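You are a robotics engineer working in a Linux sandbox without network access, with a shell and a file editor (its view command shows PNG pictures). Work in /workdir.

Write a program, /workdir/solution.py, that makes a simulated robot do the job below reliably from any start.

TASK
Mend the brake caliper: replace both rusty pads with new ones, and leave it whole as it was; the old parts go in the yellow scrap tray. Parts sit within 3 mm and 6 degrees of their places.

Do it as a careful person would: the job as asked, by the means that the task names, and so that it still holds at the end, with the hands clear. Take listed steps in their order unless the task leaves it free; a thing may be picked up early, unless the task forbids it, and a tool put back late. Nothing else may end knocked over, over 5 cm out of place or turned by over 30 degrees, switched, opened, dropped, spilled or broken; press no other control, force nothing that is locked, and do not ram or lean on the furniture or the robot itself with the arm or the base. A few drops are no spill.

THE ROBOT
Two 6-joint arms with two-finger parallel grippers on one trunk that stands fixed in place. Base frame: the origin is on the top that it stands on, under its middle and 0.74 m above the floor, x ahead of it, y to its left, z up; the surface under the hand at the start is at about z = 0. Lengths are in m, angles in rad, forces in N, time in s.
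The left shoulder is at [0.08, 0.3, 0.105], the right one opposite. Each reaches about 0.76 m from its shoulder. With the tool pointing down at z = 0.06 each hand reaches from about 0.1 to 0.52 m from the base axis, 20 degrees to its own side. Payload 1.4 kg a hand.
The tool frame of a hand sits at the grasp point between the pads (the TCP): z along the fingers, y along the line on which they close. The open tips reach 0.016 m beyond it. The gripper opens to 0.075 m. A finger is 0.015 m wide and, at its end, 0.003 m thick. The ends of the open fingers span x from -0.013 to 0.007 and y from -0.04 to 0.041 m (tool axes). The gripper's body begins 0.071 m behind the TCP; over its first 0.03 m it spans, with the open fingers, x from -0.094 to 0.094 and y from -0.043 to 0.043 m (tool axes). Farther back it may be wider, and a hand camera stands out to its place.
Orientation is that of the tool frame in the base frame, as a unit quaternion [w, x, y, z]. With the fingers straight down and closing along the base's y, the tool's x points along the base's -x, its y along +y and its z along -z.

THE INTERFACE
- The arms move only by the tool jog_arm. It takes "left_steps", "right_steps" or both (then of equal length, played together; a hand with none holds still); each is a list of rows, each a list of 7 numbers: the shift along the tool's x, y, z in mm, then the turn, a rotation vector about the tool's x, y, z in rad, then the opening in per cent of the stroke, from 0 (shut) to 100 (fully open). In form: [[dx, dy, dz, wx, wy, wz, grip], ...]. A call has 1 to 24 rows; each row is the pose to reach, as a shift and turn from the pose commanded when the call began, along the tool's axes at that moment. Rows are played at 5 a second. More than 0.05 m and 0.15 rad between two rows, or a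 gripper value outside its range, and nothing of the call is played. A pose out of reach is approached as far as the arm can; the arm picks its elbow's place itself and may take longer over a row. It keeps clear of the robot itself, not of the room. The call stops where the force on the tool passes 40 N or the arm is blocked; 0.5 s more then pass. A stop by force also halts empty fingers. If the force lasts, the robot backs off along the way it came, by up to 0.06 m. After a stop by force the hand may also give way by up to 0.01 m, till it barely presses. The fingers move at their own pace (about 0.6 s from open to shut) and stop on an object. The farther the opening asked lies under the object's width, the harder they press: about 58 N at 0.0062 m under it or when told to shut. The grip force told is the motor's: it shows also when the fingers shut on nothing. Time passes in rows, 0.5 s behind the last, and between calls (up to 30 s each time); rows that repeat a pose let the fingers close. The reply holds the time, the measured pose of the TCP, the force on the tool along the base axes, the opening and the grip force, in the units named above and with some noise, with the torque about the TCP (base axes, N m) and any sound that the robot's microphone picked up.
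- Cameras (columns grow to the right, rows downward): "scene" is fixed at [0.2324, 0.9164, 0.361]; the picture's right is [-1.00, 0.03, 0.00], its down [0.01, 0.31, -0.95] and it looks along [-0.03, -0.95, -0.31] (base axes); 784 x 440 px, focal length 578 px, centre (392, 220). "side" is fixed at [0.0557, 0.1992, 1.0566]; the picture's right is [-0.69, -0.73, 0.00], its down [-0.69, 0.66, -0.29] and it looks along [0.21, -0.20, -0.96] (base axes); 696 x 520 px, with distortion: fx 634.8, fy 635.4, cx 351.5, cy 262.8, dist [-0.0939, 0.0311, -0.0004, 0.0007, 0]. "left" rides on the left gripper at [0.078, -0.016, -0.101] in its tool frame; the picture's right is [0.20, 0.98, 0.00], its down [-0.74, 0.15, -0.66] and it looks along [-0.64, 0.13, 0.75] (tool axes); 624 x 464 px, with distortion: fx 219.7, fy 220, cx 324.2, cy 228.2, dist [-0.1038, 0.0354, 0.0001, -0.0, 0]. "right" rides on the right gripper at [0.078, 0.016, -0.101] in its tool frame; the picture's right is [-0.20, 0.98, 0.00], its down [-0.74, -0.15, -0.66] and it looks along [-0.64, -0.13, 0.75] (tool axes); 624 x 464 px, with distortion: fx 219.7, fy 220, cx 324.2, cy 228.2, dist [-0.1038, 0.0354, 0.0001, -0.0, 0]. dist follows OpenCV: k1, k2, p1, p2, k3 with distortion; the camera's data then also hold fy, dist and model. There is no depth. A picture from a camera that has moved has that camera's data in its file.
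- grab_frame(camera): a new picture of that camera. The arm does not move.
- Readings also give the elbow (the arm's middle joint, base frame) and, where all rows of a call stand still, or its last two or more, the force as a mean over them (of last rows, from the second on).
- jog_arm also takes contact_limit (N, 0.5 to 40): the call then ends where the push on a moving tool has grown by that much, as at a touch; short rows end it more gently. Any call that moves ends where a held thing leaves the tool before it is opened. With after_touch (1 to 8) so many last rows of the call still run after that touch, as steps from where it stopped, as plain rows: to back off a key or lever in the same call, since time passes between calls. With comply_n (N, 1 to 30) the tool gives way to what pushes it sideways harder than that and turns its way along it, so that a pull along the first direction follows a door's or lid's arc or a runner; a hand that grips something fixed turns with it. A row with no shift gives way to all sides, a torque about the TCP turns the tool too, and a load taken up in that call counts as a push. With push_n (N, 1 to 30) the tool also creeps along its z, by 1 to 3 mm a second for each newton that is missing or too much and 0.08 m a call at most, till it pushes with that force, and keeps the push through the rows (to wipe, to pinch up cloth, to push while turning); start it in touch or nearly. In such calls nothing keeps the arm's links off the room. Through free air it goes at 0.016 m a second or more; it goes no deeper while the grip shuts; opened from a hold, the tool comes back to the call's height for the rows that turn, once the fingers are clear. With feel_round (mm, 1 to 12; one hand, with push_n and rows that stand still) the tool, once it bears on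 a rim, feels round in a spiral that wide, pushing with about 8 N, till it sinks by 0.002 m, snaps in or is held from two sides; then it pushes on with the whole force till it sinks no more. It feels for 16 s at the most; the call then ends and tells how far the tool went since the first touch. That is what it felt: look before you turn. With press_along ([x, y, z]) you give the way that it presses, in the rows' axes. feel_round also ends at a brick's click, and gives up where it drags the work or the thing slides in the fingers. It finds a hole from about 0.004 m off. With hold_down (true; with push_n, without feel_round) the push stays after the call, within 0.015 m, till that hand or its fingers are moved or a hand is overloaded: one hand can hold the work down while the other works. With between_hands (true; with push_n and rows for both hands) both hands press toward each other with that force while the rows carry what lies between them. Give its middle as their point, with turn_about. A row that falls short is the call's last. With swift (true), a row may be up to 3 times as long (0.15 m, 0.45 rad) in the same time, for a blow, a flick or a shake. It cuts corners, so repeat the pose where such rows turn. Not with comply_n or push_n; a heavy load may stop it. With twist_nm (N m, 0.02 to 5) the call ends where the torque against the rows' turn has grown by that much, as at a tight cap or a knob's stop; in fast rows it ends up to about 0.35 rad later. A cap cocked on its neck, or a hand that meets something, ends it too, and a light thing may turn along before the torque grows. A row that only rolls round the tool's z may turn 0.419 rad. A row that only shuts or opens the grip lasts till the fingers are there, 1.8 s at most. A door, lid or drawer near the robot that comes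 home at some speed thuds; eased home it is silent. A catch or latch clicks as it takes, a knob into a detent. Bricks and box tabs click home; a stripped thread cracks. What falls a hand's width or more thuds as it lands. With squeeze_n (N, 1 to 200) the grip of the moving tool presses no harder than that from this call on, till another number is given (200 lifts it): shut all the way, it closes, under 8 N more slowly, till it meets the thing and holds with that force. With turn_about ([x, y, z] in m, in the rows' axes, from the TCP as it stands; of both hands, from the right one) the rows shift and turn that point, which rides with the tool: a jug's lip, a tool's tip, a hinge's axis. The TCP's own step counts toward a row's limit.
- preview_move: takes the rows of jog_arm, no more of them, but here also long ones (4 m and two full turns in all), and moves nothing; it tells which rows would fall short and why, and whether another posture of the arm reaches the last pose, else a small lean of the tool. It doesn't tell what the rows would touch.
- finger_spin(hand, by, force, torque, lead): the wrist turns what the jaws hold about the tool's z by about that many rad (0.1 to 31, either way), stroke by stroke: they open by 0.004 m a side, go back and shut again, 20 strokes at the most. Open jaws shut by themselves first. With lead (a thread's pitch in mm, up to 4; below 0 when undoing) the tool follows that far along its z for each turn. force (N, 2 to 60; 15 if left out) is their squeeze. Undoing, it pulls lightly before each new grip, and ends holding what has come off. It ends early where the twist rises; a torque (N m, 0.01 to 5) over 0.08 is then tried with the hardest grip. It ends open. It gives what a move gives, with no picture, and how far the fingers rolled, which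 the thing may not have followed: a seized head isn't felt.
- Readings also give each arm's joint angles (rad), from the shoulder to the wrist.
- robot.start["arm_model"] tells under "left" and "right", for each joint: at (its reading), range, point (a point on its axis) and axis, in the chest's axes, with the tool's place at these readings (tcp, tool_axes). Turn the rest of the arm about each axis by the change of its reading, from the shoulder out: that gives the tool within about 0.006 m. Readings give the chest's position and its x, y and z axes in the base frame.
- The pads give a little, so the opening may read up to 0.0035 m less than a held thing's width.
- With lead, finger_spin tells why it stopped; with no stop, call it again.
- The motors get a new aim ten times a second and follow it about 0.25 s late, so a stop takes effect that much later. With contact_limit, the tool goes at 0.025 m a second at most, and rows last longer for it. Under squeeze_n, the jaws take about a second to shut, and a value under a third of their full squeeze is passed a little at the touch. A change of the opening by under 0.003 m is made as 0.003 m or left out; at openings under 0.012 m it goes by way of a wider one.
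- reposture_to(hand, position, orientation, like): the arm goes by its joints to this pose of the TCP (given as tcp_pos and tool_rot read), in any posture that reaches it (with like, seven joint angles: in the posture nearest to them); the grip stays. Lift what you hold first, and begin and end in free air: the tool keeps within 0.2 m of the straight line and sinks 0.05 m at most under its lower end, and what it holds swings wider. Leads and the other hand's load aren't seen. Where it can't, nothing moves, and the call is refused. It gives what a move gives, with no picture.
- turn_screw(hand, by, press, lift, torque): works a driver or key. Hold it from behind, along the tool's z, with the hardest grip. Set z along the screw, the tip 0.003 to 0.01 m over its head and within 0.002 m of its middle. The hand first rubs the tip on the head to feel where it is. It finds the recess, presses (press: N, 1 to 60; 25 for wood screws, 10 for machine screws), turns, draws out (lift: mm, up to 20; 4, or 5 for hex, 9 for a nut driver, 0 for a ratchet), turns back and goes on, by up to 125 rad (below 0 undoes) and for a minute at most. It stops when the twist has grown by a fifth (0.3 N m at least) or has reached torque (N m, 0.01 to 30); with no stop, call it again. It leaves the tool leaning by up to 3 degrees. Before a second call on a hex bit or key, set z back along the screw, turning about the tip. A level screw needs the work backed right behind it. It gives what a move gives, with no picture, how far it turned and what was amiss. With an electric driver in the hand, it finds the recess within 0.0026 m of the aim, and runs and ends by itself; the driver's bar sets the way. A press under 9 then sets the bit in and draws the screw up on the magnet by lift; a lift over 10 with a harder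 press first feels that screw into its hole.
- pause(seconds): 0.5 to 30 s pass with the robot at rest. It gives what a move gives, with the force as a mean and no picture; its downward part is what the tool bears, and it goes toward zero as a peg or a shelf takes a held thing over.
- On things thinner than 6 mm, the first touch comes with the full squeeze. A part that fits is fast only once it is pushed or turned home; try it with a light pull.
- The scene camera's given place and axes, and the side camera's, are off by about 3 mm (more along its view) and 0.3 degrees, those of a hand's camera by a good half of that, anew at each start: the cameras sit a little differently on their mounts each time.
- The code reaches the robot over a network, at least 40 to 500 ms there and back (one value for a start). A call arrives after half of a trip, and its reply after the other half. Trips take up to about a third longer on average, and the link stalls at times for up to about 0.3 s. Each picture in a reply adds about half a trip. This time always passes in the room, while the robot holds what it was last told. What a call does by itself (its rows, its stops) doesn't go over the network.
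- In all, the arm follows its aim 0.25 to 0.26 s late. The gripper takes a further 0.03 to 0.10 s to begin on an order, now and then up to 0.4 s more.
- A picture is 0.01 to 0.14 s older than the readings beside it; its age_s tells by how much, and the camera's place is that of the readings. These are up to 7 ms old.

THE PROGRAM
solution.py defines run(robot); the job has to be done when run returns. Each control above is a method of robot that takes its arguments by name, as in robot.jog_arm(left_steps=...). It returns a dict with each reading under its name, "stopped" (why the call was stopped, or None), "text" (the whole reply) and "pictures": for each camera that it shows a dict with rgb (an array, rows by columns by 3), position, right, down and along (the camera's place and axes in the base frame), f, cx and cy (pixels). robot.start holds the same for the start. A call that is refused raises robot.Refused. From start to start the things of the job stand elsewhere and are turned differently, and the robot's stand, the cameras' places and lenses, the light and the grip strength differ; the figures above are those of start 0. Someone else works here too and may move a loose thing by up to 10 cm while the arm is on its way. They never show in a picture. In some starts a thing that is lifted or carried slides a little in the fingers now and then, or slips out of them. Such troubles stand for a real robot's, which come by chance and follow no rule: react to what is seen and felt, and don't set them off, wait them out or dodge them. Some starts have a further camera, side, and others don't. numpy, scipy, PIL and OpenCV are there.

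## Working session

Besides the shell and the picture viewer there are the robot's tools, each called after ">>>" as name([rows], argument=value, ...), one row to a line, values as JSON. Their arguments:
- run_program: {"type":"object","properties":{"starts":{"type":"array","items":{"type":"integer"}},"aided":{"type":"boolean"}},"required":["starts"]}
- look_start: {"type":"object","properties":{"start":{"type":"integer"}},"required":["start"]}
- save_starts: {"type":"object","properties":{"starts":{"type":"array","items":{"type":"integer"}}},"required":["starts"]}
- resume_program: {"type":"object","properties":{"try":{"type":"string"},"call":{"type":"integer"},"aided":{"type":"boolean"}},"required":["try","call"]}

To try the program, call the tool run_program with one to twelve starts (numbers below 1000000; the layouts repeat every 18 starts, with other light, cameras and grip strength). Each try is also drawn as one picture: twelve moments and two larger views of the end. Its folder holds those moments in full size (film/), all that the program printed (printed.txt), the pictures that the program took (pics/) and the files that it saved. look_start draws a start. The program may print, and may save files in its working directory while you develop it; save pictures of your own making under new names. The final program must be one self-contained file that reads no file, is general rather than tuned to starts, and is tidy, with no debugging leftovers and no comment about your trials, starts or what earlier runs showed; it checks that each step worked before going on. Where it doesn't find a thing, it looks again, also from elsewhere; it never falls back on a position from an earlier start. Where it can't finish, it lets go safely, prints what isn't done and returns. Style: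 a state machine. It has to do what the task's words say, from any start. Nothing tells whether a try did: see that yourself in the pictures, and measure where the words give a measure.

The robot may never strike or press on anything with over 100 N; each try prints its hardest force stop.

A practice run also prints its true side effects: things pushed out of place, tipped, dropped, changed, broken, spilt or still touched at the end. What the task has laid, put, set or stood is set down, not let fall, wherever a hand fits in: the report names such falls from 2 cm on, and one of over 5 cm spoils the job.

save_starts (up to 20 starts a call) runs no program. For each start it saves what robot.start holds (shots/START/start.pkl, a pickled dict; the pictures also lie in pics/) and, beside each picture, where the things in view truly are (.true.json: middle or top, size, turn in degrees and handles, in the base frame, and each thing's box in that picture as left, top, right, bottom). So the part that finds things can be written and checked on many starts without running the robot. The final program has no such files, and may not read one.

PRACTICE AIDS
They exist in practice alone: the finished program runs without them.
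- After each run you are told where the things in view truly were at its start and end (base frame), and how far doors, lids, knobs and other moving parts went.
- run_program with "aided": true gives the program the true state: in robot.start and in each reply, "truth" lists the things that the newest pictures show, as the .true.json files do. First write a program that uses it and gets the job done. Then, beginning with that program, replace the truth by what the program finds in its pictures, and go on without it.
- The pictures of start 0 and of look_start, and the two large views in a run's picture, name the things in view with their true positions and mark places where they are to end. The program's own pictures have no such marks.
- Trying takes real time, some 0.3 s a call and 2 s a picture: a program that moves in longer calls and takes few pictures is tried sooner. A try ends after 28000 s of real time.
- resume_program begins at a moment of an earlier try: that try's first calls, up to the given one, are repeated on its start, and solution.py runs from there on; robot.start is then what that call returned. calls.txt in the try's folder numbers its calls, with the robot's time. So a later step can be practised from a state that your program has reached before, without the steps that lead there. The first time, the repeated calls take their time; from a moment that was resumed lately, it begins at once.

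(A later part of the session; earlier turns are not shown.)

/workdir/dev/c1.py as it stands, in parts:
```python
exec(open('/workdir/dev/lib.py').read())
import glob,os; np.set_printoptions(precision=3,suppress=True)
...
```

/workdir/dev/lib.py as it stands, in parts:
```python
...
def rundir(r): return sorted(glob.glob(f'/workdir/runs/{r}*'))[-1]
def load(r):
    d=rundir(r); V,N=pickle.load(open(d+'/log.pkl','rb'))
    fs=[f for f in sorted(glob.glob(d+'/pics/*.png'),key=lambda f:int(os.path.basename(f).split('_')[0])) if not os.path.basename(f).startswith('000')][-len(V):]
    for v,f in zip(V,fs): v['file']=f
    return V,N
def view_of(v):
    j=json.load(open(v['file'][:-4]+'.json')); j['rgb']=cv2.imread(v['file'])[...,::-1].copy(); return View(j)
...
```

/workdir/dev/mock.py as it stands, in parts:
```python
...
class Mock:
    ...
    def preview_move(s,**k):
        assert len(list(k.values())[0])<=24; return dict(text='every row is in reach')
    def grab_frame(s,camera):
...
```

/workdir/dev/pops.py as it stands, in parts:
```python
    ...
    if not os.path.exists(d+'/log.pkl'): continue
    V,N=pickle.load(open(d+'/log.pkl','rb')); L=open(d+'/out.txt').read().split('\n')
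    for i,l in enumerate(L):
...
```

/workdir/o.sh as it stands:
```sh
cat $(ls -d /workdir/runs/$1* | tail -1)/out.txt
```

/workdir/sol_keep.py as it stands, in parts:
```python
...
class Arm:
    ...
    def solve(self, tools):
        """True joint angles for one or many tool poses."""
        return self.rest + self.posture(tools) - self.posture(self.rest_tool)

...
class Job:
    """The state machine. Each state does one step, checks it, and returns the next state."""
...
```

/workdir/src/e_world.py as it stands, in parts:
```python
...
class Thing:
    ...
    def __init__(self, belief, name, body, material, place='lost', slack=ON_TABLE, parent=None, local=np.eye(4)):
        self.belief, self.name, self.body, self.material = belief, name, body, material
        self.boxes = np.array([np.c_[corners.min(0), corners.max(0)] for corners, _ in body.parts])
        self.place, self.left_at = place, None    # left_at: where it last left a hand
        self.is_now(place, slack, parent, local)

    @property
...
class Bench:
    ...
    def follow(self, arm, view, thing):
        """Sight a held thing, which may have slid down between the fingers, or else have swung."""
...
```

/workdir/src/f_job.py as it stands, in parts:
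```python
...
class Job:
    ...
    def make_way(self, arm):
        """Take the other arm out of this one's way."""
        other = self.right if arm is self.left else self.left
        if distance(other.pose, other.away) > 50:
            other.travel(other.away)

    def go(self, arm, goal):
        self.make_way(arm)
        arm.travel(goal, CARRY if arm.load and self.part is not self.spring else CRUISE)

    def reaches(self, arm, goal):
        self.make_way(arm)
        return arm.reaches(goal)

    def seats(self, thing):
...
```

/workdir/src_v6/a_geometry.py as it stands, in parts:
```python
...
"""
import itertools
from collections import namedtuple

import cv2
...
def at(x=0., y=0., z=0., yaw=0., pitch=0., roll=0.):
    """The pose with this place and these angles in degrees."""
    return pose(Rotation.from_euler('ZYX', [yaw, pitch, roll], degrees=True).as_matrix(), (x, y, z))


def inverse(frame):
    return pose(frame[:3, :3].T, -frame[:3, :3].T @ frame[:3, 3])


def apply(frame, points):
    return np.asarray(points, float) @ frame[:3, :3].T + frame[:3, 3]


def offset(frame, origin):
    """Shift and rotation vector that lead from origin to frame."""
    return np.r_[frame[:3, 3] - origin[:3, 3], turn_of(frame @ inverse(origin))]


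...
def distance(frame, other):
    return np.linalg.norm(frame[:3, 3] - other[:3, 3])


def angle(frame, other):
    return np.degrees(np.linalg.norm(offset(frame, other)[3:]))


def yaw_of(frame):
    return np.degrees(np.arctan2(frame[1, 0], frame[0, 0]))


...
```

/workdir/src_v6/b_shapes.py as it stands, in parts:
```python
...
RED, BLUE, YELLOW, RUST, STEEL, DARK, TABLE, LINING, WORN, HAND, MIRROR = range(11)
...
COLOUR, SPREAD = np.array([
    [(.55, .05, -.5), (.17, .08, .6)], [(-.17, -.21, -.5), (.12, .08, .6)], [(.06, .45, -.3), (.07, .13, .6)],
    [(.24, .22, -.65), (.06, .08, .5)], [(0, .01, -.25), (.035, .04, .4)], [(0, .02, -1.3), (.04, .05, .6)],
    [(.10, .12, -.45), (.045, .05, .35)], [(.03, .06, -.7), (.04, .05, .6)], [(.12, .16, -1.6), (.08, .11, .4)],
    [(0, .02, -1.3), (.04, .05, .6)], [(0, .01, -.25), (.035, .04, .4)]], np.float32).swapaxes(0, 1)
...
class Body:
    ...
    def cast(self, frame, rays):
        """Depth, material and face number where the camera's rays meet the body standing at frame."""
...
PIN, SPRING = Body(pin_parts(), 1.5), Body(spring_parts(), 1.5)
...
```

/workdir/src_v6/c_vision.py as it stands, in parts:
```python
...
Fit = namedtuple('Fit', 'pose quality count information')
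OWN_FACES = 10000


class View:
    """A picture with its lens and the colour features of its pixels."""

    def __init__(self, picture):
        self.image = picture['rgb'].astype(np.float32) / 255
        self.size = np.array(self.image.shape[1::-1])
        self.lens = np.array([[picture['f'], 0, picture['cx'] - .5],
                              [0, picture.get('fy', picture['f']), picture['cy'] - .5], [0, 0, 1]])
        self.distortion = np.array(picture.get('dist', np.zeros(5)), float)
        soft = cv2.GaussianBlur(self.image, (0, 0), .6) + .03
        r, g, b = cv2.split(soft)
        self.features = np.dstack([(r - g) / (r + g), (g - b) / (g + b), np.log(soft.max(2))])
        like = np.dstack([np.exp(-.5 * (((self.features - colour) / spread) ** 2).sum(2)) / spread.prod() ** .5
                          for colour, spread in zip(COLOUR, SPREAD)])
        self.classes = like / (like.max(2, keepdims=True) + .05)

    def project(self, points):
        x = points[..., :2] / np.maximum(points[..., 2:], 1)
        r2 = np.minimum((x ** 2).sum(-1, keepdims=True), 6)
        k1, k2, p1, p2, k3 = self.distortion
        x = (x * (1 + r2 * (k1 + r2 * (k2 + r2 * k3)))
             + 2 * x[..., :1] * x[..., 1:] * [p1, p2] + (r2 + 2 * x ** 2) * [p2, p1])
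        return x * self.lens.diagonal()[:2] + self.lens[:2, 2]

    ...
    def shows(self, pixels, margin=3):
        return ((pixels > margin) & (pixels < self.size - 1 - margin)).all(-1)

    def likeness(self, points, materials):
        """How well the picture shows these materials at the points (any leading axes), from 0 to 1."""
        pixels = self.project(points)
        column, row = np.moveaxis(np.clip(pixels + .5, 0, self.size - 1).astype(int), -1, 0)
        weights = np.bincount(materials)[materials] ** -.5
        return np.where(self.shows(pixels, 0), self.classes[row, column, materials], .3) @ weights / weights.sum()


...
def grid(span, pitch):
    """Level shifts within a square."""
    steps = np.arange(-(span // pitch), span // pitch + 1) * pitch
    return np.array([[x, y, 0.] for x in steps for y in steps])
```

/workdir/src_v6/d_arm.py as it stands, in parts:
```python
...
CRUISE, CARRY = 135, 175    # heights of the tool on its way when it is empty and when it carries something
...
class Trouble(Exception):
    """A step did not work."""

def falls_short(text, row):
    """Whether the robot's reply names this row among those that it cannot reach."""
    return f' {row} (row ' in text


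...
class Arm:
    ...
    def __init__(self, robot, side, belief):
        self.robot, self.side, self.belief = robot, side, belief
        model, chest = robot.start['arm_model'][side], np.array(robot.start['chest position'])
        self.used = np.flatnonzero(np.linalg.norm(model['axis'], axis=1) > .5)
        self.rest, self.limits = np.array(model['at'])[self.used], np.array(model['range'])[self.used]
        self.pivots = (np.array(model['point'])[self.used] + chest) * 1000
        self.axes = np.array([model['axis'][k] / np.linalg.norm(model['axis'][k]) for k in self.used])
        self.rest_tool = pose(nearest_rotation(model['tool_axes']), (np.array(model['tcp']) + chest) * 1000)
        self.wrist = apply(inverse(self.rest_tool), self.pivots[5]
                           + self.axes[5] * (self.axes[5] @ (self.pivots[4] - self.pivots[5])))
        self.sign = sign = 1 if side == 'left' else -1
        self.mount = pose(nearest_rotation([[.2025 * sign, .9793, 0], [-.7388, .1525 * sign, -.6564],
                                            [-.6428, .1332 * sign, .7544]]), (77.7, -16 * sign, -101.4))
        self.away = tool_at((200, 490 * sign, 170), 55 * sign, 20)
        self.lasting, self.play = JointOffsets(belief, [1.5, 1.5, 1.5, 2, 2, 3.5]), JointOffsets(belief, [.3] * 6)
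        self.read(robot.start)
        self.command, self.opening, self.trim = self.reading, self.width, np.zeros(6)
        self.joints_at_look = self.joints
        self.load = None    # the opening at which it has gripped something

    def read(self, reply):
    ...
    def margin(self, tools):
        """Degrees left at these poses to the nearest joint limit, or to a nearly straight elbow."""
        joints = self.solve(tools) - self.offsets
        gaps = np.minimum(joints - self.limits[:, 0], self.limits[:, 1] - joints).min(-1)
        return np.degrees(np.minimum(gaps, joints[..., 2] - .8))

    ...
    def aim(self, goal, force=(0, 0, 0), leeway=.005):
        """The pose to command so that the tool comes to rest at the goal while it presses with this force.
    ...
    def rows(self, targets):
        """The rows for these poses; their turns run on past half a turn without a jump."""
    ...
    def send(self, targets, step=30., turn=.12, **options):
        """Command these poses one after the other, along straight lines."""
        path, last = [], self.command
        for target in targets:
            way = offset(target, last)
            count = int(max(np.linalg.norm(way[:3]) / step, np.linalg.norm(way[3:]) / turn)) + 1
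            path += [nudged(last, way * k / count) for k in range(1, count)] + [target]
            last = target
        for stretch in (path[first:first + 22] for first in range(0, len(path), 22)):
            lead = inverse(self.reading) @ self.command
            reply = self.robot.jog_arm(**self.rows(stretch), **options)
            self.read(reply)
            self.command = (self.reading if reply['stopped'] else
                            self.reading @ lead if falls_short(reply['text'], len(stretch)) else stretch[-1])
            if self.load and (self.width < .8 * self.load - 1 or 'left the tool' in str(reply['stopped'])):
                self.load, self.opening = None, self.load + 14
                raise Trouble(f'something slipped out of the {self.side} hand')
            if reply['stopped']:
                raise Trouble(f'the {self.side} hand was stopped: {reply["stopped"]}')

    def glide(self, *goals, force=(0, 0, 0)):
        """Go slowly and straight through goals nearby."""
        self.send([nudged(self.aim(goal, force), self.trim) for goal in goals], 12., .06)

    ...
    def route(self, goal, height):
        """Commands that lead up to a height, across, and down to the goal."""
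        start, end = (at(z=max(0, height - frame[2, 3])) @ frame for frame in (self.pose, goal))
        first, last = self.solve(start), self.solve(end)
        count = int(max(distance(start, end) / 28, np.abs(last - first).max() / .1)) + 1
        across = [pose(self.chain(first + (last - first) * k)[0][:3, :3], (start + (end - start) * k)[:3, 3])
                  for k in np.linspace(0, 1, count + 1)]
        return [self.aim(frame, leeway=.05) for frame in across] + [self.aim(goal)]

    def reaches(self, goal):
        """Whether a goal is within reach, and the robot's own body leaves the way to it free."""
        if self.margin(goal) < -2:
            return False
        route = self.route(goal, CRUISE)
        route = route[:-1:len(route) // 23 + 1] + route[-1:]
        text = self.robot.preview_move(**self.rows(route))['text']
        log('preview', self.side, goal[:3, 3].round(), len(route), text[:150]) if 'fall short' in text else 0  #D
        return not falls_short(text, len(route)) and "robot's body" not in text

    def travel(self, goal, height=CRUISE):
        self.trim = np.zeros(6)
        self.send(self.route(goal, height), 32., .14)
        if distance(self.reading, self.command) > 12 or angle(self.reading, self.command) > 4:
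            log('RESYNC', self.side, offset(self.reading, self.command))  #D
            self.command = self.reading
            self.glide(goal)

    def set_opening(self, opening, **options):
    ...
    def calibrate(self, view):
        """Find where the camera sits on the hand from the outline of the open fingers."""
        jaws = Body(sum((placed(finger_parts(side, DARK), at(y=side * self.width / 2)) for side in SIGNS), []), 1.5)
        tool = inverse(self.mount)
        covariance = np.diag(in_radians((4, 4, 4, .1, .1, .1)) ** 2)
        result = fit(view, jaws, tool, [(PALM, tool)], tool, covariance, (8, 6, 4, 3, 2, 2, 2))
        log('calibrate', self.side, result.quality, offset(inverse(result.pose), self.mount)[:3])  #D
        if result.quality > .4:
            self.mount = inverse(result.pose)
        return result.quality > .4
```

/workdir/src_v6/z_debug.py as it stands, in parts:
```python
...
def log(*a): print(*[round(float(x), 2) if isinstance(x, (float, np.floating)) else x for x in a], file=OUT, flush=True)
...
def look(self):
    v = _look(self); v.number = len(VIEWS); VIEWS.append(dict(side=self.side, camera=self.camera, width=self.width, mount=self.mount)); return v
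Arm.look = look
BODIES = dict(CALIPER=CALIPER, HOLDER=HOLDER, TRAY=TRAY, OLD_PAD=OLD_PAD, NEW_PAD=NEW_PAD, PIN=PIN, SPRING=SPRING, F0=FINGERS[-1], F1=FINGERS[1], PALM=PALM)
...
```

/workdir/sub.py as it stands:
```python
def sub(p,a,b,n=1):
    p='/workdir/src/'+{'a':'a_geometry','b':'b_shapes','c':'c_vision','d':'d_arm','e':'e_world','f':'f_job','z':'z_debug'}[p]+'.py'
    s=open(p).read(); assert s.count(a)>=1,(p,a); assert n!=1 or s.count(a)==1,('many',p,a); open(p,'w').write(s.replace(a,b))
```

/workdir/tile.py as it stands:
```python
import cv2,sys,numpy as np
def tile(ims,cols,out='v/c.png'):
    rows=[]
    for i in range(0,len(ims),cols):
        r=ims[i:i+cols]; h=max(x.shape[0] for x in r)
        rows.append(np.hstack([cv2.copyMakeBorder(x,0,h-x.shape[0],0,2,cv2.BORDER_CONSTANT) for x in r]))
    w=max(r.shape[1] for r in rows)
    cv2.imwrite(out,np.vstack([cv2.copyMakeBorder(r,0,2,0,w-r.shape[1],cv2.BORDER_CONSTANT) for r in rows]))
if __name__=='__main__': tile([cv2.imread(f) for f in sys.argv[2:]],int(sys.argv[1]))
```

View /workdir/v/c.png

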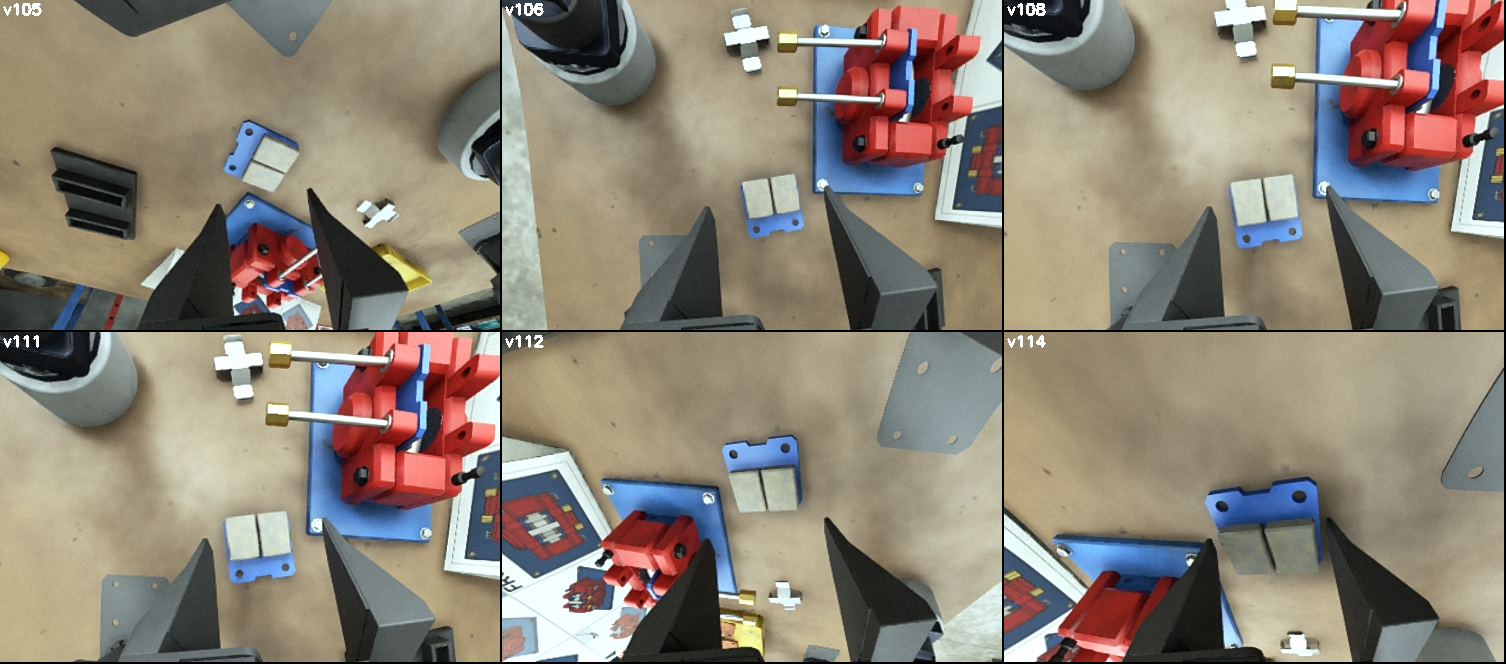

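```bash
cd /workdir && cp solution.py sol_keep.py && cat src/[a-f]_*.py src/z_debug.py > solution.py && cat >> solution.py <<'E'

def run(robot):
    log(robot.start['text'][:1500])
    job = Job(robot); a = job.right
    log(np.degrees(a.joints), np.degrees(a.limits).T, np.degrees(a.solve(a.reading)), a.reading)
E
```

```text
(no output)
```

>>> resume_program(try="032_start129", call=537, aided=true)

```text
start 129: the program ran to its end; ended at 868 s after 0 calls; force stops 2, the hardest at 49 N; side effects: none; picture: runs/033_start129/film.png
truly, at the start (base frame, m): new blue pad middle [0.33, -0.314, 0.043], turned -79.0 degrees; new blue pad middle [0.399, -0.3, 0.043], turned -79.0 degrees; pad spring middle [0.31, -0.05, 0.087], turned -90.0 degrees; pad pin middle [0.302, -0.026, 0.087], turned -90.0 degrees; pad pin middle [0.302, -0.074, 0.087], turned -90.0 degrees; rusty pad middle [0.296, -0.05, 0.063], turned -90.0 degrees; rusty pad middle [0.324, -0.05, 0.063], turned 90.0 degrees; scrap top [0.27, 0.205, 0.004], turned -90.0 degrees; pad holder middle [0.365, -0.307, 0.013], turned -79.0 degrees; yellow scrap tray middle [0.27, 0.205, 0.014], turned -90.0 degrees; brake pad box middle [0.62, 0.44, 0.038], turned -86.0 degrees; brake fluid bottle middle [0.63, -0.47, 0.088], turned -90.0 degrees; leaflet middle [0.528, 0.017, 0.133], turned -96.0 degrees; copper grease can middle [0.62, -0.57, 0.108], turned -105.0 degrees
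truly, at the end (base frame, m): new blue pad middle [0.296, -0.049, 0.063], turned -90.0 degrees; new blue pad middle [0.186, -0.166, 0.008], turned 10.0 degrees; pad spring middle [0.155, 0.027, 0.006], turned -76.0 degrees; pad pin middle [0.231, -0.027, 0.084], turned -89.0 degrees; pad pin middle [0.231, -0.074, 0.084], turned -92.0 degrees; rusty pad middle [0.285, 0.162, 0.012], turned -11.0 degrees; rusty pad middle [0.288, 0.258, 0.012], turned 177.0 degrees; scrap top [0.27, 0.205, 0.004], turned -90.0 degrees; pad holder middle [0.365, -0.308, 0.013], turned -78.0 degrees; yellow scrap tray middle [0.27, 0.205, 0.014], turned -90.0 degrees; leaflet middle [0.528, 0.017, 0.133], turned -96.0 degrees; brake pad box middle [0.62, 0.44, 0.038], turned -86.0 degrees
```

```bash
cd /workdir && cp sol_keep.py solution.py; sh o.sh 033
```

```text
clock: 867.7
left_tcp_pos: [0.2026, 0.4907, 0.1726]
left_tool_rot: [0.162, -0.442, 0.878, 0.092]
left_force: [0.6, -1.0, -0.1]
left_ft_torque: [-0.02, 0.04, 0.0]
left_grip_width: 0.0749
left_grip_force: 0.1
left_joint angles: [-0.913, -0.29, 0.0, 1.885, 1.171, 1.597, 0.016]
left_elbow: [0.0259, 0.2559, 0.3578]
right_tcp_pos: [0.1807, -0.1653, 0.2066]
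right_tool_rot: [-0.202, 0.58, 0.735, 0.287]
right_force: [-0.7, 0.3, -2.0]
right_ft_torque: [0.01, -0.05, -0.02]
right_grip_width: 0.0749
right_grip_force: 0.1
right_joint angles: [-0.056, -0.564, 0.0, 2.175, 1.532, 0.852, 1.279]
right_elbow: [-0.0609, -0.293, 0.3281]
right hand out of reach, approached as far as the arm can: row 1 (row 1: joint 4 at its end (1 is at the shoulder); short by 0.016 m and 0.017 rad)
right joints allow a turn about the tool's z of: [0.0, -4.014]
chest position: [0.0001, 0.0, 0.1049]
chest axes: [[1.0, 0.0, 0.0], [0.0, 1.0, 0.0], [0.0, 0.0, 1.0]]
stops so far: 2, the hardest at 49 N
TEXT right hand out of reach, approached as far as the arm can: row 1 (row 1: joint 4 at its end (1 is at the shoulder); short by 0.016 m and 0.017 rad)
TEXT right hand out of reach, approached as far as the arm can: row 1 (row 1: joint 4 at its end (1 is at the shoulder); short by 0.016 m and 0.017 rad)
[ -3.21 -32.31 124.62  87.78  48.82  73.28] [[-148.  -88.    2.  -88.    2. -118.]
 [ 173.  118.  175.   88.  178.  118.]] [ -3.12 -32.43 124.66  87.76  48.9   73.45] [[  -0.25    0.97    0.04  180.7 ]
 [   0.74    0.16    0.66 -165.3 ]
 [   0.63    0.19   -0.75  206.6 ]
 [   0.      0.      0.      1.  ]]
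```

```bash
cd /workdir && grep -E '^(preview|TEXT|RESYNC)' runs/02[2-8]_*/out.txt runs/03[12]_*/out.txt | grep -v 032_start129 | sed 's/runs\///; s/\/out.txt//; s/hand out of reach, approached as far as the arm can//; s/(1 is at the shoulder)//; s/hand would fall short//' | cut -c1-170 | head -70
```

```text
023_start0:preview left [131. 102.  40.] 15 left : row 8, 9, 10, 11, 12, 13, 14, 15 (row 8: the arm would meet the robot's body; short by 0.001 m and 0.157 rad; another p
023_start0:preview left [102. 105.  40.] 16 left : row 7, 8, 9, 10, 11, 12, 13, 14, 15, 16 (row 7: the arm would meet the robot's body; short by 0.002 m and 0.192 rad; no
023_start0:preview left [132. 105.  40.] 17 left : row 8, 9, 10, 11, 12, 13, 14, 15, 16, 17 (row 8: the arm would meet the robot's body; short by 0.0 m and 0.052 rad; no 
023_start0:preview left [131. 132.  40.] 15 left : row 8, 9, 10, 11, 12, 13, 14, 15 (row 8: the arm would meet the robot's body; short by 0.004 m and 0.244 rad; no clear 
023_start0:preview left [161. 102.  40.] 16 left : row 11, 12, 13, 14, 15, 16 (row 11: the arm would meet the robot's body; short by 0.003 m and 0.262 rad; another postur
023_start0:preview left [161. 130.  40.] 14 left : row 10, 11, 12, 13, 14 (row 10: the arm would meet the robot's body; short by 0.005 m and 0.244 rad; no clear posture r
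023_start0:preview left [161. 132.  40.] 16 left : row 16 (row 16: the arm would meet the robot's body; short by 0.047 m and 0.0 rad; no clear posture reaches the last po
023_start0:preview left [131. 102.  40.] 15 left : row 8, 9, 10, 11, 12, 13, 14, 15 (row 8: the arm would meet the robot's body; short by 0.001 m and 0.157 rad; another p
023_start0:preview left [102. 105.  40.] 16 left : row 7, 8, 9, 10, 11, 12, 13, 14, 15, 16 (row 7: the arm would meet the robot's body; short by 0.002 m and 0.192 rad; no
023_start0:preview left [131. 132.  40.] 15 left : row 8, 9, 10, 11, 12, 13, 14, 15 (row 8: the arm would meet the robot's body; short by 0.004 m and 0.244 rad; no clear 
023_start0:preview left [132. 105.  40.] 17 left : row 8, 9, 10, 11, 12, 13, 14, 15, 16, 17 (row 8: the arm would meet the robot's body; short by 0.0 m and 0.052 rad; no 
023_start0:preview left [161. 102.  40.] 16 left : row 11, 12, 13, 14, 15, 16 (row 11: the arm would meet the robot's body; short by 0.003 m and 0.262 rad; another postur
023_start0:preview left [161. 130.  40.] 14 left : row 10, 11, 12, 13, 14 (row 10: the arm would meet the robot's body; short by 0.005 m and 0.244 rad; no clear posture r
023_start0:preview left [161. 132.  40.] 16 left : row 16 (row 16: the arm would meet the robot's body; short by 0.047 m and 0.0 rad; no clear posture reaches the last po
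023_start0:preview left [131. 102.  40.] 15 left : row 8, 9, 10, 11, 12, 13, 14, 15 (row 8: the arm would meet the robot's body; short by 0.001 m and 0.157 rad; another p
023_start0:preview left [102. 105.  40.] 16 left : row 7, 8, 9, 10, 11, 12, 13, 14, 15, 16 (row 7: the arm would meet the robot's body; short by 0.002 m and 0.192 rad; no
023_start0:preview left [131. 132.  40.] 15 left : row 8, 9, 10, 11, 12, 13, 14, 15 (row 8: the arm would meet the robot's body; short by 0.004 m and 0.244 rad; no clear 
023_start0:preview left [132. 105.  40.] 17 left : row 8, 9, 10, 11, 12, 13, 14, 15, 16, 17 (row 8: the arm would meet the robot's body; short by 0.0 m and 0.052 rad; no 
023_start0:preview left [161. 102.  40.] 16 left : row 11, 12, 13, 14, 15, 16 (row 11: the arm would meet the robot's body; short by 0.003 m and 0.262 rad; another postur
023_start0:preview left [161. 130.  40.] 14 left : row 10, 11, 12, 13, 14 (row 10: the arm would meet the robot's body; short by 0.005 m and 0.244 rad; no clear posture r
023_start0:preview left [161. 132.  40.] 16 left : row 16 (row 16: the arm would meet the robot's body; short by 0.047 m and 0.0 rad; no clear posture reaches the last po
023_start0:preview left [131. 102.  40.] 15 left : row 8, 9, 10, 11, 12, 13, 14, 15 (row 8: the arm would meet the robot's body; short by 0.001 m and 0.157 rad; another p
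023_start0:preview left [102. 105.  40.] 16 left : row 7, 8, 9, 10, 11, 12, 13, 14, 15, 16 (row 7: the arm would meet the robot's body; short by 0.002 m and 0.192 rad; no
023_start0:preview left [131. 132.  40.] 15 left : row 8, 9, 10, 11, 12, 13, 14, 15 (row 8: the arm would meet the robot's body; short by 0.004 m and 0.244 rad; no clear 
023_start0:preview left [132. 105.  40.] 17 left : row 8, 9, 10, 11, 12, 13, 14, 15, 16, 17 (row 8: the arm would meet the robot's body; short by 0.0 m and 0.052 rad; no 
023_start0:preview left [161. 102.  40.] 16 left : row 11, 12, 13, 14, 15, 16 (row 11: the arm would meet the robot's body; short by 0.003 m and 0.262 rad; another postur
023_start0:preview left [161. 130.  40.] 14 left : row 10, 11, 12, 13, 14 (row 10: the arm would meet the robot's body; short by 0.005 m and 0.244 rad; no clear posture r
023_start0:preview left [161. 132.  40.] 16 left : row 16 (row 16: the arm would meet the robot's body; short by 0.047 m and 0.0 rad; no clear posture reaches the last po
023_start0:preview left [131. 102.  40.] 15 left : row 8, 9, 10, 11, 12, 13, 14, 15 (row 8: the arm would meet the robot's body; short by 0.001 m and 0.157 rad; another p
023_start0:preview left [102. 105.  40.] 16 left : row 7, 8, 9, 10, 11, 12, 13, 14, 15, 16 (row 7: the arm would meet the robot's body; short by 0.002 m and 0.192 rad; no
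023_start0:preview left [131. 132.  40.] 15 left : row 8, 9, 10, 11, 12, 13, 14, 15 (row 8: the arm would meet the robot's body; short by 0.004 m and 0.244 rad; no clear 
023_start0:preview left [132. 105.  40.] 17 left : row 8, 9, 10, 11, 12, 13, 14, 15, 16, 17 (row 8: the arm would meet the robot's body; short by 0.0 m and 0.052 rad; no 
023_start0:preview left [161. 102.  40.] 16 left : row 11, 12, 13, 14, 15, 16 (row 11: the arm would meet the robot's body; short by 0.003 m and 0.262 rad; another postur
023_start0:preview left [161. 130.  40.] 14 left : row 10, 11, 12, 13, 14 (row 10: the arm would meet the robot's body; short by 0.005 m and 0.244 rad; no clear posture r
023_start0:preview left [161. 132.  40.] 16 left : row 16 (row 16: the arm would meet the robot's body; short by 0.047 m and 0.0 rad; no clear posture reaches the last po
023_start0:preview left [131. 102.  40.] 15 left : row 8, 9, 10, 11, 12, 13, 14, 15 (row 8: the arm would meet the robot's body; short by 0.001 m and 0.157 rad; another p
023_start0:preview left [102. 105.  40.] 16 left : row 7, 8, 9, 10, 11, 12, 13, 14, 15, 16 (row 7: the arm would meet the robot's body; short by 0.002 m and 0.192 rad; no
023_start0:preview left [131. 132.  40.] 15 left : row 8, 9, 10, 11, 12, 13, 14, 15 (row 8: the arm would meet the robot's body; short by 0.004 m and 0.244 rad; no clear 
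023_start0:preview left [132. 105.  40.] 17 left : row 8, 9, 10, 11, 12, 13, 14, 15, 16, 17 (row 8: the arm would meet the robot's body; short by 0.0 m and 0.052 rad; no 
023_start0:preview left [161. 102.  40.] 16 left : row 11, 12, 13, 14, 15, 16 (row 11: the arm would meet the robot's body; short by 0.003 m and 0.262 rad; another postur
023_start0:preview left [161. 130.  40.] 14 left : row 10, 11, 12, 13, 14 (row 10: the arm would meet the robot's body; short by 0.005 m and 0.244 rad; no clear posture r
023_start0:preview left [161. 132.  40.] 16 left : row 16 (row 16: the arm would meet the robot's body; short by 0.047 m and 0.0 rad; no clear posture reaches the last po
023_start0:preview left [131. 102.  40.] 15 left : row 8, 9, 10, 11, 12, 13, 14, 15 (row 8: the arm would meet the robot's body; short by 0.001 m and 0.157 rad; another p
023_start0:preview left [102. 105.  40.] 16 left : row 7, 8, 9, 10, 11, 12, 13, 14, 15, 16 (row 7: the arm would meet the robot's body; short by 0.002 m and 0.192 rad; no
023_start0:preview left [131. 132.  40.] 15 left : row 8, 9, 10, 11, 12, 13, 14, 15 (row 8: the arm would meet the robot's body; short by 0.004 m and 0.244 rad; no clear 
023_start0:preview left [132. 105.  40.] 17 left : row 8, 9, 10, 11, 12, 13, 14, 15, 16, 17 (row 8: the arm would meet the robot's body; short by 0.0 m and 0.052 rad; no 
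023_start0:preview left [161. 102.  40.] 16 left : row 11, 12, 13, 14, 15, 16 (row 11: the arm would meet the robot's body; short by 0.003 m and 0.262 rad; another postur
023_start0:preview left [161. 130.  40.] 14 left : row 10, 11, 12, 13, 14 (row 10: the arm would meet the robot's body; short by 0.005 m and 0.244 rad; no clear posture r
023_start0:preview left [161. 132.  40.] 16 left : row 16 (row 16: the arm would meet the robot's body; short by 0.047 m and 0.0 rad; no clear posture reaches the last po
023_start0:preview left [131. 102.  40.] 15 left : row 8, 9, 10, 11, 12, 13, 14, 15 (row 8: the arm would meet the robot's body; short by 0.001 m and 0.157 rad; another p
023_start0:preview left [102. 105.  40.] 16 left : row 7, 8, 9, 10, 11, 12, 13, 14, 15, 16 (row 7: the arm would meet the robot's body; short by 0.002 m and 0.192 rad; no
023_start0:preview left [131. 132.  40.] 15 left : row 8, 9, 10, 11, 12, 13, 14, 15 (row 8: the arm would meet the robot's body; short by 0.004 m and 0.244 rad; no clear 
023_start0:preview left [132. 105.  40.] 17 left : row 8, 9, 10, 11, 12, 13, 14, 15, 16, 17 (row 8: the arm would meet the robot's body; short by 0.0 m and 0.052 rad; no 
023_start0:preview left [161. 102.  40.] 16 left : row 11, 12, 13, 14, 15, 16 (row 11: the arm would meet the robot's body; short by 0.003 m and 0.262 rad; another postur
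023_start0:preview left [161. 130.  40.] 14 left : row 10, 11, 12, 13, 14 (row 10: the arm would meet the robot's body; short by 0.005 m and 0.244 rad; no clear posture r
023_start0:preview left [161. 132.  40.] 16 left : row 16 (row 16: the arm would meet the robot's body; short by 0.047 m and 0.0 rad; no clear posture reaches the last po
023_start0:preview left [131. 102.  40.] 15 left : row 8, 9, 10, 11, 12, 13, 14, 15 (row 8: the arm would meet the robot's body; short by 0.001 m and 0.157 rad; another p
023_start0:preview left [102. 105.  40.] 16 left : row 7, 8, 9, 10, 11, 12, 13, 14, 15, 16 (row 7: the arm would meet the robot's body; short by 0.002 m and 0.192 rad; no
023_start0:preview left [131. 132.  40.] 15 left : row 8, 9, 10, 11, 12, 13, 14, 15 (row 8: the arm would meet the robot's body; short by 0.004 m and 0.244 rad; no clear 
023_start0:preview left [132. 105.  40.] 17 left : row 8, 9, 10, 11, 12, 13, 14, 15, 16, 17 (row 8: the arm would meet the robot's body; short by 0.0 m and 0.052 rad; no 
023_start0:preview left [161. 102.  40.] 16 left : row 11, 12, 13, 14, 15, 16 (row 11: the arm would meet the robot's body; short by 0.003 m and 0.262 rad; another postur
023_start0:preview left [161. 130.  40.] 14 left : row 10, 11, 12, 13, 14 (row 10: the arm would meet the robot's body; short by 0.005 m and 0.244 rad; no clear posture r
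023_start0:preview left [161. 132.  40.] 16 left : row 16 (row 16: the arm would meet the robot's body; short by 0.047 m and 0.0 rad; no clear posture reaches the last po
023_start0:preview left [131. 102.  40.] 15 left : row 8, 9, 10, 11, 12, 13, 14, 15 (row 8: the arm would meet the robot's body; short by 0.001 m and 0.157 rad; another p
023_start0:preview left [102. 105.  40.] 16 left : row 7, 8, 9, 10, 11, 12, 13, 14, 15, 16 (row 7: the arm would meet the robot's body; short by 0.002 m and 0.192 rad; no
023_start0:preview left [131. 132.  40.] 15 left : row 8, 9, 10, 11, 12, 13, 14, 15 (row 8: the arm would meet the robot's body; short by 0.004 m and 0.244 rad; no clear 
023_start0:preview left [132. 105.  40.] 17 left : row 8, 9, 10, 11, 12, 13, 14, 15, 16, 17 (row 8: the arm would meet the robot's body; short by 0.0 m and 0.052 rad; no 
023_start0:preview left [161. 102.  40.] 16 left : row 11, 12, 13, 14, 15, 16 (row 11: the arm would meet the robot's body; short by 0.003 m and 0.262 rad; another postur
023_start0:preview left [161. 130.  40.] 14 left : row 10, 11, 12, 13, 14 (row 10: the arm would meet the robot's body; short by 0.005 m and 0.244 rad; no clear posture r
023_start0:preview left [161. 132.  40.] 16 left : row 16 (row 16: the arm would meet the robot's body; short by 0.047 m and 0.0 rad; no clear posture reaches the last po
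```

```bash
cd /workdir && grep -E '^(preview|TEXT|RESYNC)' runs/02[4-8]_*/out.txt runs/03[12]_*/out.txt | grep -vE "032_start129|preview.*robot's body" | sed 's/runs\///; s/\/out.txt//; s/hand out of reach, approached as far as the arm can//; s/(1 is at the shoulder)//; s/hand would fall short//' | cut -c1-140 | uniq | head -16
```

```text
024_start14:TEXT : [0.0288, -0.2571, 0.359] | left joints allow a turn about the tool's z of: [1.047, -3.142] | chest position: [-0.0001, -0
024_start14:TEXT : [0.0288, -0.2571, 0.359] | left joints allow a turn about the tool's z of: [1.222, -2.967] | chest position: [-0.0001, -0
024_start14:TEXT : [0.0288, -0.2571, 0.359] | left joints allow a turn about the tool's z of: [1.047, -3.142] | chest position: [-0.0001, -0
024_start14:TEXT : [0.028, -0.2569, 0.3579] | left joints allow a turn about the tool's z of: [1.047, -3.142] | chest position: [-0.0001, -0
024_start14:TEXT : [0.028, -0.2569, 0.3579] | left joints allow a turn about the tool's z of: [1.222, -3.142] | chest position: [-0.0001, -0
024_start14:TEXT : [0.0281, -0.256, 0.3581] | left joints allow a turn about the tool's z of: [1.047, -3.142] | chest position: [-0.0001, -0
024_start14:TEXT : [0.0281, -0.256, 0.3581] | left joints allow a turn about the tool's z of: [1.222, -2.967] | chest position: [-0.0001, -0
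024_start14:TEXT : [0.0281, -0.256, 0.3581] | left joints allow a turn about the tool's z of: [1.047, -3.142] | chest position: [-0.0001, -0
024_start14:TEXT : [0.0281, -0.256, 0.3581] | left joints allow a turn about the tool's z of: [1.222, -2.967] | chest position: [-0.0001, -0
024_start14:TEXT : [0.0281, -0.256, 0.3581] | left joints allow a turn about the tool's z of: [1.047, -3.142] | chest position: [-0.0001, -0
024_start9:TEXT : [0.0301, -0.2589, 0.3591] | left joints allow a turn about the tool's z of: [0.0, -2.793] | chest position: [0.0001, -0.00
024_start9:TEXT : [0.0301, -0.2589, 0.3591] | left joints allow a turn about the tool's z of: [2.618, 0.0] | chest position: [0.0001, -0.000
024_start9:TEXT : [0.0288, -0.258, 0.3589] | left joints allow a turn about the tool's z of: [2.443, -0.698] | chest position: [0.0001, -0.0
024_start9:RESYNC left [-1.14  0.5  15.01  0.01  0.    0.  ]
024_start9:TEXT : [0.0288, -0.258, 0.3589] | left joints allow a turn about the tool's z of: [3.142, -0.698] | chest position: [0.0001, -0.0
024_start9:TEXT : [0.0288, -0.258, 0.3589] | left joints allow a turn about the tool's z of: [2.443, -0.698] | chest position: [0.0001, -0.0
```

```bash
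cd /workdir && grep -n "View(" src/*.py dev/*.py | grep -v class; grep -n "preview_move" -A12 dev/mock.py | head -30; python - <<'E'
exec(open('/workdir/sub.py').read())
sub('a','import itertools\n','import itertools\nimport re\n')
sub('d','''def falls_short(text, row):
    """Whether the robot's reply names this row among those that it cannot reach."""
    return f' {row} (row ' in text
''','''def short_row(reply):
    """The last of the rows that the robot's reply names as out of reach, or 0."""
    return max(map(int, re.findall(r'(\\d+) \\(row ', reply['text'])), default=0)
''')
sub('d','''        """Command these poses one after the other, along straight lines."""''','''        """Command these poses one after the other, along straight lines, as far as the arm can follow."""''')
sub('d','''            self.command = (self.reading if reply['stopped'] else
                            self.reading @ lead if falls_short(reply['text'], len(stretch)) else stretch[-1])
''','''            short = short_row(reply) == len(stretch) or short_row(reply) and not near(self.reading, stretch[-1])
            self.command = self.reading if reply['stopped'] else self.reading @ lead if short else stretch[-1]
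''')
sub('d','''                raise Trouble(f'the {self.side} hand was stopped: {reply["stopped"]}')
''','''                raise Trouble(f'the {self.side} hand was stopped: {reply["stopped"]}')
            if short:
                break
''')
sub('a','''def yaw_of(frame):''','''def near(frame, other, scale=1):
    return distance(frame, other) < 12 * scale and angle(frame, other) < 4 * scale


def yaw_of(frame):''')
sub('d','''        return [self.aim(frame, leeway=.05) for frame in across] + [self.aim(goal)]

    def reaches(self, goal):
        """Whether a goal is within reach, and the robot's own body leaves the way to it free."""
        if self.margin(goal) < -2:
            return False
        route = self.route(goal, CRUISE)
        route = route[:-1:len(route) // 23 + 1] + route[-1:]
        text = self.robot.preview_move(**self.rows(route))['text']
        log('preview', self.side, goal[:3, 3].round(), len(route), text[:150]) if 'fall short' in text else 0  #D
        return not falls_short(text, len(route)) and "robot's body" not in text

    def travel(self, goal, height=CRUISE):
        self.trim = np.zeros(6)
        self.send(self.route(goal, height), 32., .14)
        if distance(self.reading, self.command) > 12 or angle(self.reading, self.command) > 4:
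            log('RESYNC', self.side, offset(self.reading, self.command))  #D
            self.command = self.reading
            self.glide(goal)
''','''        down = [at(z=z) @ goal for z in np.linspace(distance(end, goal), 0, int(distance(end, goal) / 30) + 2)[1:]]
        return [self.aim(frame, leeway=.05) for frame in across] + [self.aim(frame) for frame in down]

    def reaches(self, goal, height):
        """Whether a goal is within reach, and the robot's own body leaves the way to it free."""
        if self.margin(goal) < -2:
            return False
        route = self.route(goal, height)
        reply = self.robot.preview_move(**self.rows(route[:-6:len(route) // 18 + 1] + route[-6:]))
        log('preview', self.side, goal[:3, 3].round(), len(route), reply['text'][:150]) if 'fall short' in reply['text'] else 0  #D
        return short_row(reply) <= 1

    def travel(self, goal, height=CRUISE):
        self.trim = np.zeros(6)
        for scale in (1, 3):
            route = self.route(goal, height)
            self.send(route, 32., .14)
            if near(self.reading, route[-1], scale):
                return
            log('RESYNC', self.side, offset(self.reading, route[-1]))  #D
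            self.command = self.reading
        raise Trouble(f'the {self.side} hand does not get where it is to go')
''')
sub('f','''    def go(self, arm, goal):
        self.make_way(arm)
        arm.travel(goal, CARRY if arm.load and self.part is not self.spring else CRUISE)

    def reaches(self, arm, goal):
        self.make_way(arm)
        return arm.reaches(goal)
''','''    def headroom(self, arm):
        return CARRY if arm.load and self.part is not self.spring else CRUISE

    def go(self, arm, goal):
        self.make_way(arm)
        arm.travel(goal, self.headroom(arm))

    def reaches(self, arm, goal):
        self.make_way(arm)
        return arm.reaches(goal, self.headroom(arm))
''')
E
grep -n "near\b" src/*.py | cut -c1-130
```

```text
src/d_arm.py:256:        return View(self.robot.grab_frame(camera=self.side)['pictures'][self.side])
dev/balls.py:9:    j=json.load(open(f'/workdir/runs/027_start108/pics/{f}.json')); j['rgb']=cv2.imread(f'/workdir/runs/027_start108/pics/{f}.png')[...,::-1].copy(); v=View(j)
dev/exp.py:26:        v = View(s.shot(name)); LOG[-1].update(tool=s.tool, w=s.width, cam_est=s.cam()); return v
dev/lib.py:12:    j=json.load(open(v['file'][:-4]+'.json')); j['rgb']=cv2.imread(v['file'])[...,::-1].copy(); return View(j)
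dev/mock.py:14:        for n,a in s.arms.items(): a.tool=a.command=a.reading; a.view=View(s.start['pictures'][n]); a.R=a.view.rays(np.stack(np.meshgrid(np.arange(624),np.arange(464)),-1))
dev/t5.py:5:cal=[calib(View(l['pic']),'left') for l in L]
dev/t5.py:9:    v=View(l['pic']); hand=[(JAWS,tool),(PB,tool)]
dev/t5.py:10:    if n==9: P=fit(v,B,inv(v.T)@L[8]['T']@inv(mount('left')@inv(mount('left')))@inv(L[8]['T'])@View(L[8]['pic']).T@Ps[8],hand)[0]
dev/t6.py:7:    tool=calib(View(LL[0]['pic']),'right')[0]; hand=[(Body([(v,HAND) for v,m in jaws(75)],20),tool),(PB,tool)]
dev/t6.py:10:        h=truth(l['r'],'pad holder')[0]; v=View(l['pic'])
dev/t6.py:22:        v=View(d['pictures'][cam]); T0=inv(v.T)@pose(Rz(rad(h['yaw']+90)),np.r_[h['centre'][:2],0])
dev/t8.py:5:        v=View(l['pic']); ims.append(overlay(v,[(CAL,inv(l['cam_est'])@C)],box=[130,60,500,400],scale=2))
62:    def preview_move(s,**k):
63-        assert len(list(k.values())[0])<=24; return dict(text='every row is in reach')
64-    def grab_frame(s,camera):
65-        a=s.arms[camera]; cam=a.tool@a.mount; s.pics+=1
66-        sc=a.own_parts()+[(B,inverse(cam)@F) for B,F in s.T.values()]
67-        R=a.R.reshape(464,624,3)[:340].reshape(-1,3)
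68-        d,m,f=cast(sc,R); shade=np.ones(len(f))
69-        for i,(B,F) in enumerate(sc):
70-            k=(f>=0)&(f//OWN_FACES==i); N=B.planes[f[k]%OWN_FACES,:3]@(cam@F)[:3,:3].T; shade[k]=.78+.25*N@[-.4,.3,.85]
71-        im=np.full((464,624,3),50,np.float32); im[:340]=(RGB[m]*shade[:,None]).reshape(340,624,3)
72-        im=np.clip(cv2.GaussianBlur(im,(0,0),.7)+np.random.randn(464,624,3)*1.5,0,255).astype(np.uint8)
73-        if os.environ.get('PICS'): cv2.imwrite(f'/tmp/m_{s.pics-1}.png',im[...,::-1])
74-        return dict(pictures={camera:dict(s.start['pictures'][camera],rgb=im)})
src/a_geometry.py:3:The left hand draws the pins back until they hang in the near lugs, sets the spring
src/a_geometry.py:85:def near(frame, other, scale=1):
src/b_shapes.py:100:    return [(np.array(near + far), m) for near, far, m in zip(sections, sections[1:], (material, material, HAN
src/b_shapes.py:146:        near = np.flatnonzero(centre @ centre - (rays @ centre) ** 2 / (rays ** 2).sum(1) < self.radius ** 2)
src/b_shapes.py:147:        if len(near):
src/b_shapes.py:149:            slope = self.planes[:, :3] @ (rays[near] @ frame[:3, :3]).T.astype(np.float32)
src/b_shapes.py:158:            depth[near] = nearest
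src/b_shapes.py:159:            material[near] = np.where(hit, self.materials[enter.argmin(0)], -1)
src/b_shapes.py:160:            face[near] = np.where(hit, (inward == nearest).argmax(0), -1)
src/c_vision.py:111:    """Move a body from frame until its edges lie on the picture's, held near `expected` by the covariance."""
src/c_vision.py:224:        """Distinct poses near these places that explain some of the picture, best first."""
src/d_arm.py:120:        """Joint angles, but for a constant, that bring the tool to one or many poses, or as near as it gets."""
src/d_arm.py:197:            short = short_row(reply) == len(stretch) or short_row(reply) and not near(self.reading, stretch[-1])
src/d_arm.py:245:            if near(self.reading, route[-1], scale):
src/e_world.py:104:                near = np.linalg.norm(local - other.body.middle, axis=1) < other.body.radius + 70
src/e_world.py:105:                gaps[near] = np.minimum(gaps[near], box_distance(other.boxes, local[near]))
src/e_world.py:215:        """Track those of the big things that are near and well in sight."""
src/e_world.py:222:        """The expected pose of a thing in the view, and those near it that match the colours best."""
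src/e_world.py:231:    def hot_spots(self, arm, view, thing, near, count):
src/e_world.py:232:        """Places on the table, rather near than far, where the view shows most of a thing's colour."""
src/e_world.py:244:        heat = np.where(heat > .1, heat, 0) / (1 + (np.hypot(x - near[0], y - near[1]) / 200) ** 2)
src/e_world.py:252:    def discover(self, arm, view, thing, near):
src/e_world.py:257:        spots, found = self.hot_spots(arm, view, thing, near, 4), []
src/e_world.py:271:                        for places in [[near]] + [fall.in_line(spot) for spot in spots[:2]]
src/f_job.py:122:    def find(self, thing, near):
src/f_job.py:124:        near = np.array(near, float)
src/f_job.py:125:        others = sorted(np.mgrid[190:331:140, -340:461:160].reshape(2, -1).T, key=lambda p: np.hypot(*(near - p))
src/f_job.py:127:        for place, turn in [(near, turn) for turn in turns] + [(place, 0) for place in others]:
src/f_job.py:130:                guesses = self.bench.discover(arm, view, thing, near)
src/f_job.py:137:        thing.is_now('lost', ON_TABLE, None, at(*near))
src/f_job.py:140:    def locate(self, thing, near):
src/f_job.py:142:        self.find(thing, near)
src/f_job.py:143:        if np.hypot(*(thing.pose[:2, 3] - near)) > 60:
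```

```bash
cd /workdir && python - <<'E'
exec(open('/workdir/sub.py').read())
sub('a','def near(frame, other, scale=1):','def close_to(frame, other, scale=1):')
sub('d','not near(self.reading','not close_to(self.reading')
sub('d','if near(self.reading','if close_to(self.reading')
sub('c','''    """A picture with its lens and the colour features of its pixels."""

    def __init__(self, picture):''','''    """A picture with its lens and the colour features of its pixels, less the camera's tint."""

    def __init__(self, picture, tint=(0, 0)):''')
sub('c','''        self.features = np.dstack([(r - g) / (r + g), (g - b) / (g + b), np.log(soft.max(2))])
''','''        self.features = np.dstack([(r - g) / (r + g), (g - b) / (g + b), np.log(soft.max(2))]) - np.float32([*tint, 0])
''')
sub('c','''    def project(self, points):''','''    def tint(self):
        """The tint that is left in the picture, going by the table's wood."""
        wood = self.features[(np.abs(self.features - COLOUR[TABLE]) < 2.5 * SPREAD[TABLE]).all(2)]
        return np.clip(np.median(wood, 0)[:2] - WOOD, -.05, .05) if len(wood) > self.size.prod() / 5 else 0

    def project(self, points):''')
sub('c','''OWN_FACES = 10000
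''','''OWN_FACES = 10000
WOOD = (.085, .12)    # redness and yellowness of the table in an untinted picture
''')
sub('d','''        return View(self.robot.grab_frame(camera=self.side)['pictures'][self.side])''','''        return View(self.robot.grab_frame(camera=self.side)['pictures'][self.side], self.tint)''')
sub('d','''        self.joints_at_look = self.joints
        self.load''','''        self.joints_at_look, self.tint = self.joints, np.zeros(2)
        self.load''')
sub('d','''        """Find where the camera sits on the hand from the outline of the open fingers."""
''','''        """Find the camera's tint, and where it sits on the hand from the outline of the open fingers."""
        self.tint += view.tint()
''')
sub('z','mount=self.mount));','mount=self.mount, tint=self.tint.copy()));')
sub('e','''        self.boxes = np.array([np.c_[corners.min(0), corners.max(0)] for corners, _ in body.parts])
''','''        self.boxes = np.array([np.c_[corners.min(0), corners.max(0)] for corners, _ in body.parts])
        if body is PIN:    # hands come from above, so the room under a pin is of no use
            self.boxes[:, 2, 0] = -90
''')
s=open('/workdir/dev/lib.py').read().replace("return View(j)","return View(j,v.get('tint',(0,0)))"); open('/workdir/dev/lib.py','w').write(s)
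E
cat > dev/c2.py <<'E'
exec(open('/workdir/dev/lib.py').read())
import re
r=sys.argv[1]; V,N=load(r); L=open(rundir(r)+'/out.txt').read().split('\n')
tint={s:view_of(next(v for v in V if v['side']==s)).tint() for s in ('left','right')}; print(tint)
for i,l in enumerate(L):
    if l.startswith('spot'): c=np.array(re.findall(r'-?[\d.]+',l)[:2],float)
    if l.startswith('bare'):
        n=N[int(L[i-1].split()[1][1:])]; v=dict(V[n['view']]); out=[]
        for t in ((0,0),tint[v['side']]):
            v['tint']=t; w=view_of(v); sh=grid(42,4); P=apply(inverse(n['camera']),sh[np.linalg.norm(sh,axis=1)<=42]+[*c,0])
            sc=[(BODIES[b],T) for b,T in n['others'] if b]+[(BODIES[n['body']],n['pose'])]
            fr=P[w.shows(w.project(P))&(cast(sc,P/P[:,2:])[2]<0)]; out.append(round(float(w.likeness(fr,np.full(len(fr),TABLE))),2))
        print(out,end=' ')
E
python dev/c2.py 032_start129
```

```text
{'left': array([-0.03, -0.02]), 'right': array([-0.04, -0.01])}
[1.0, 1.0] [0.84, 0.99] [0.34, 0.98] [0.96, 0.97] [0.41, 0.88] [0.76, 0.95] [0.29, 0.9] [0.4, 0.79] [0.25, 0.92] [0.46, 0.87] [0.36, 0.94] [0.69, 0.86] [0.56, 0.87] [0.58, 0.86] [0.58, 0.87] [0.63, 0.88] [0.69, 0.88] [0.58, 0.88] [0.68, 1.0] [0.57, 0.82] [0.63, 0.93] [0.34, 0.9] [0.53, 0.96] [0.52, 0.94] [0.36, 0.89] [0.77, 0.93] 
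```

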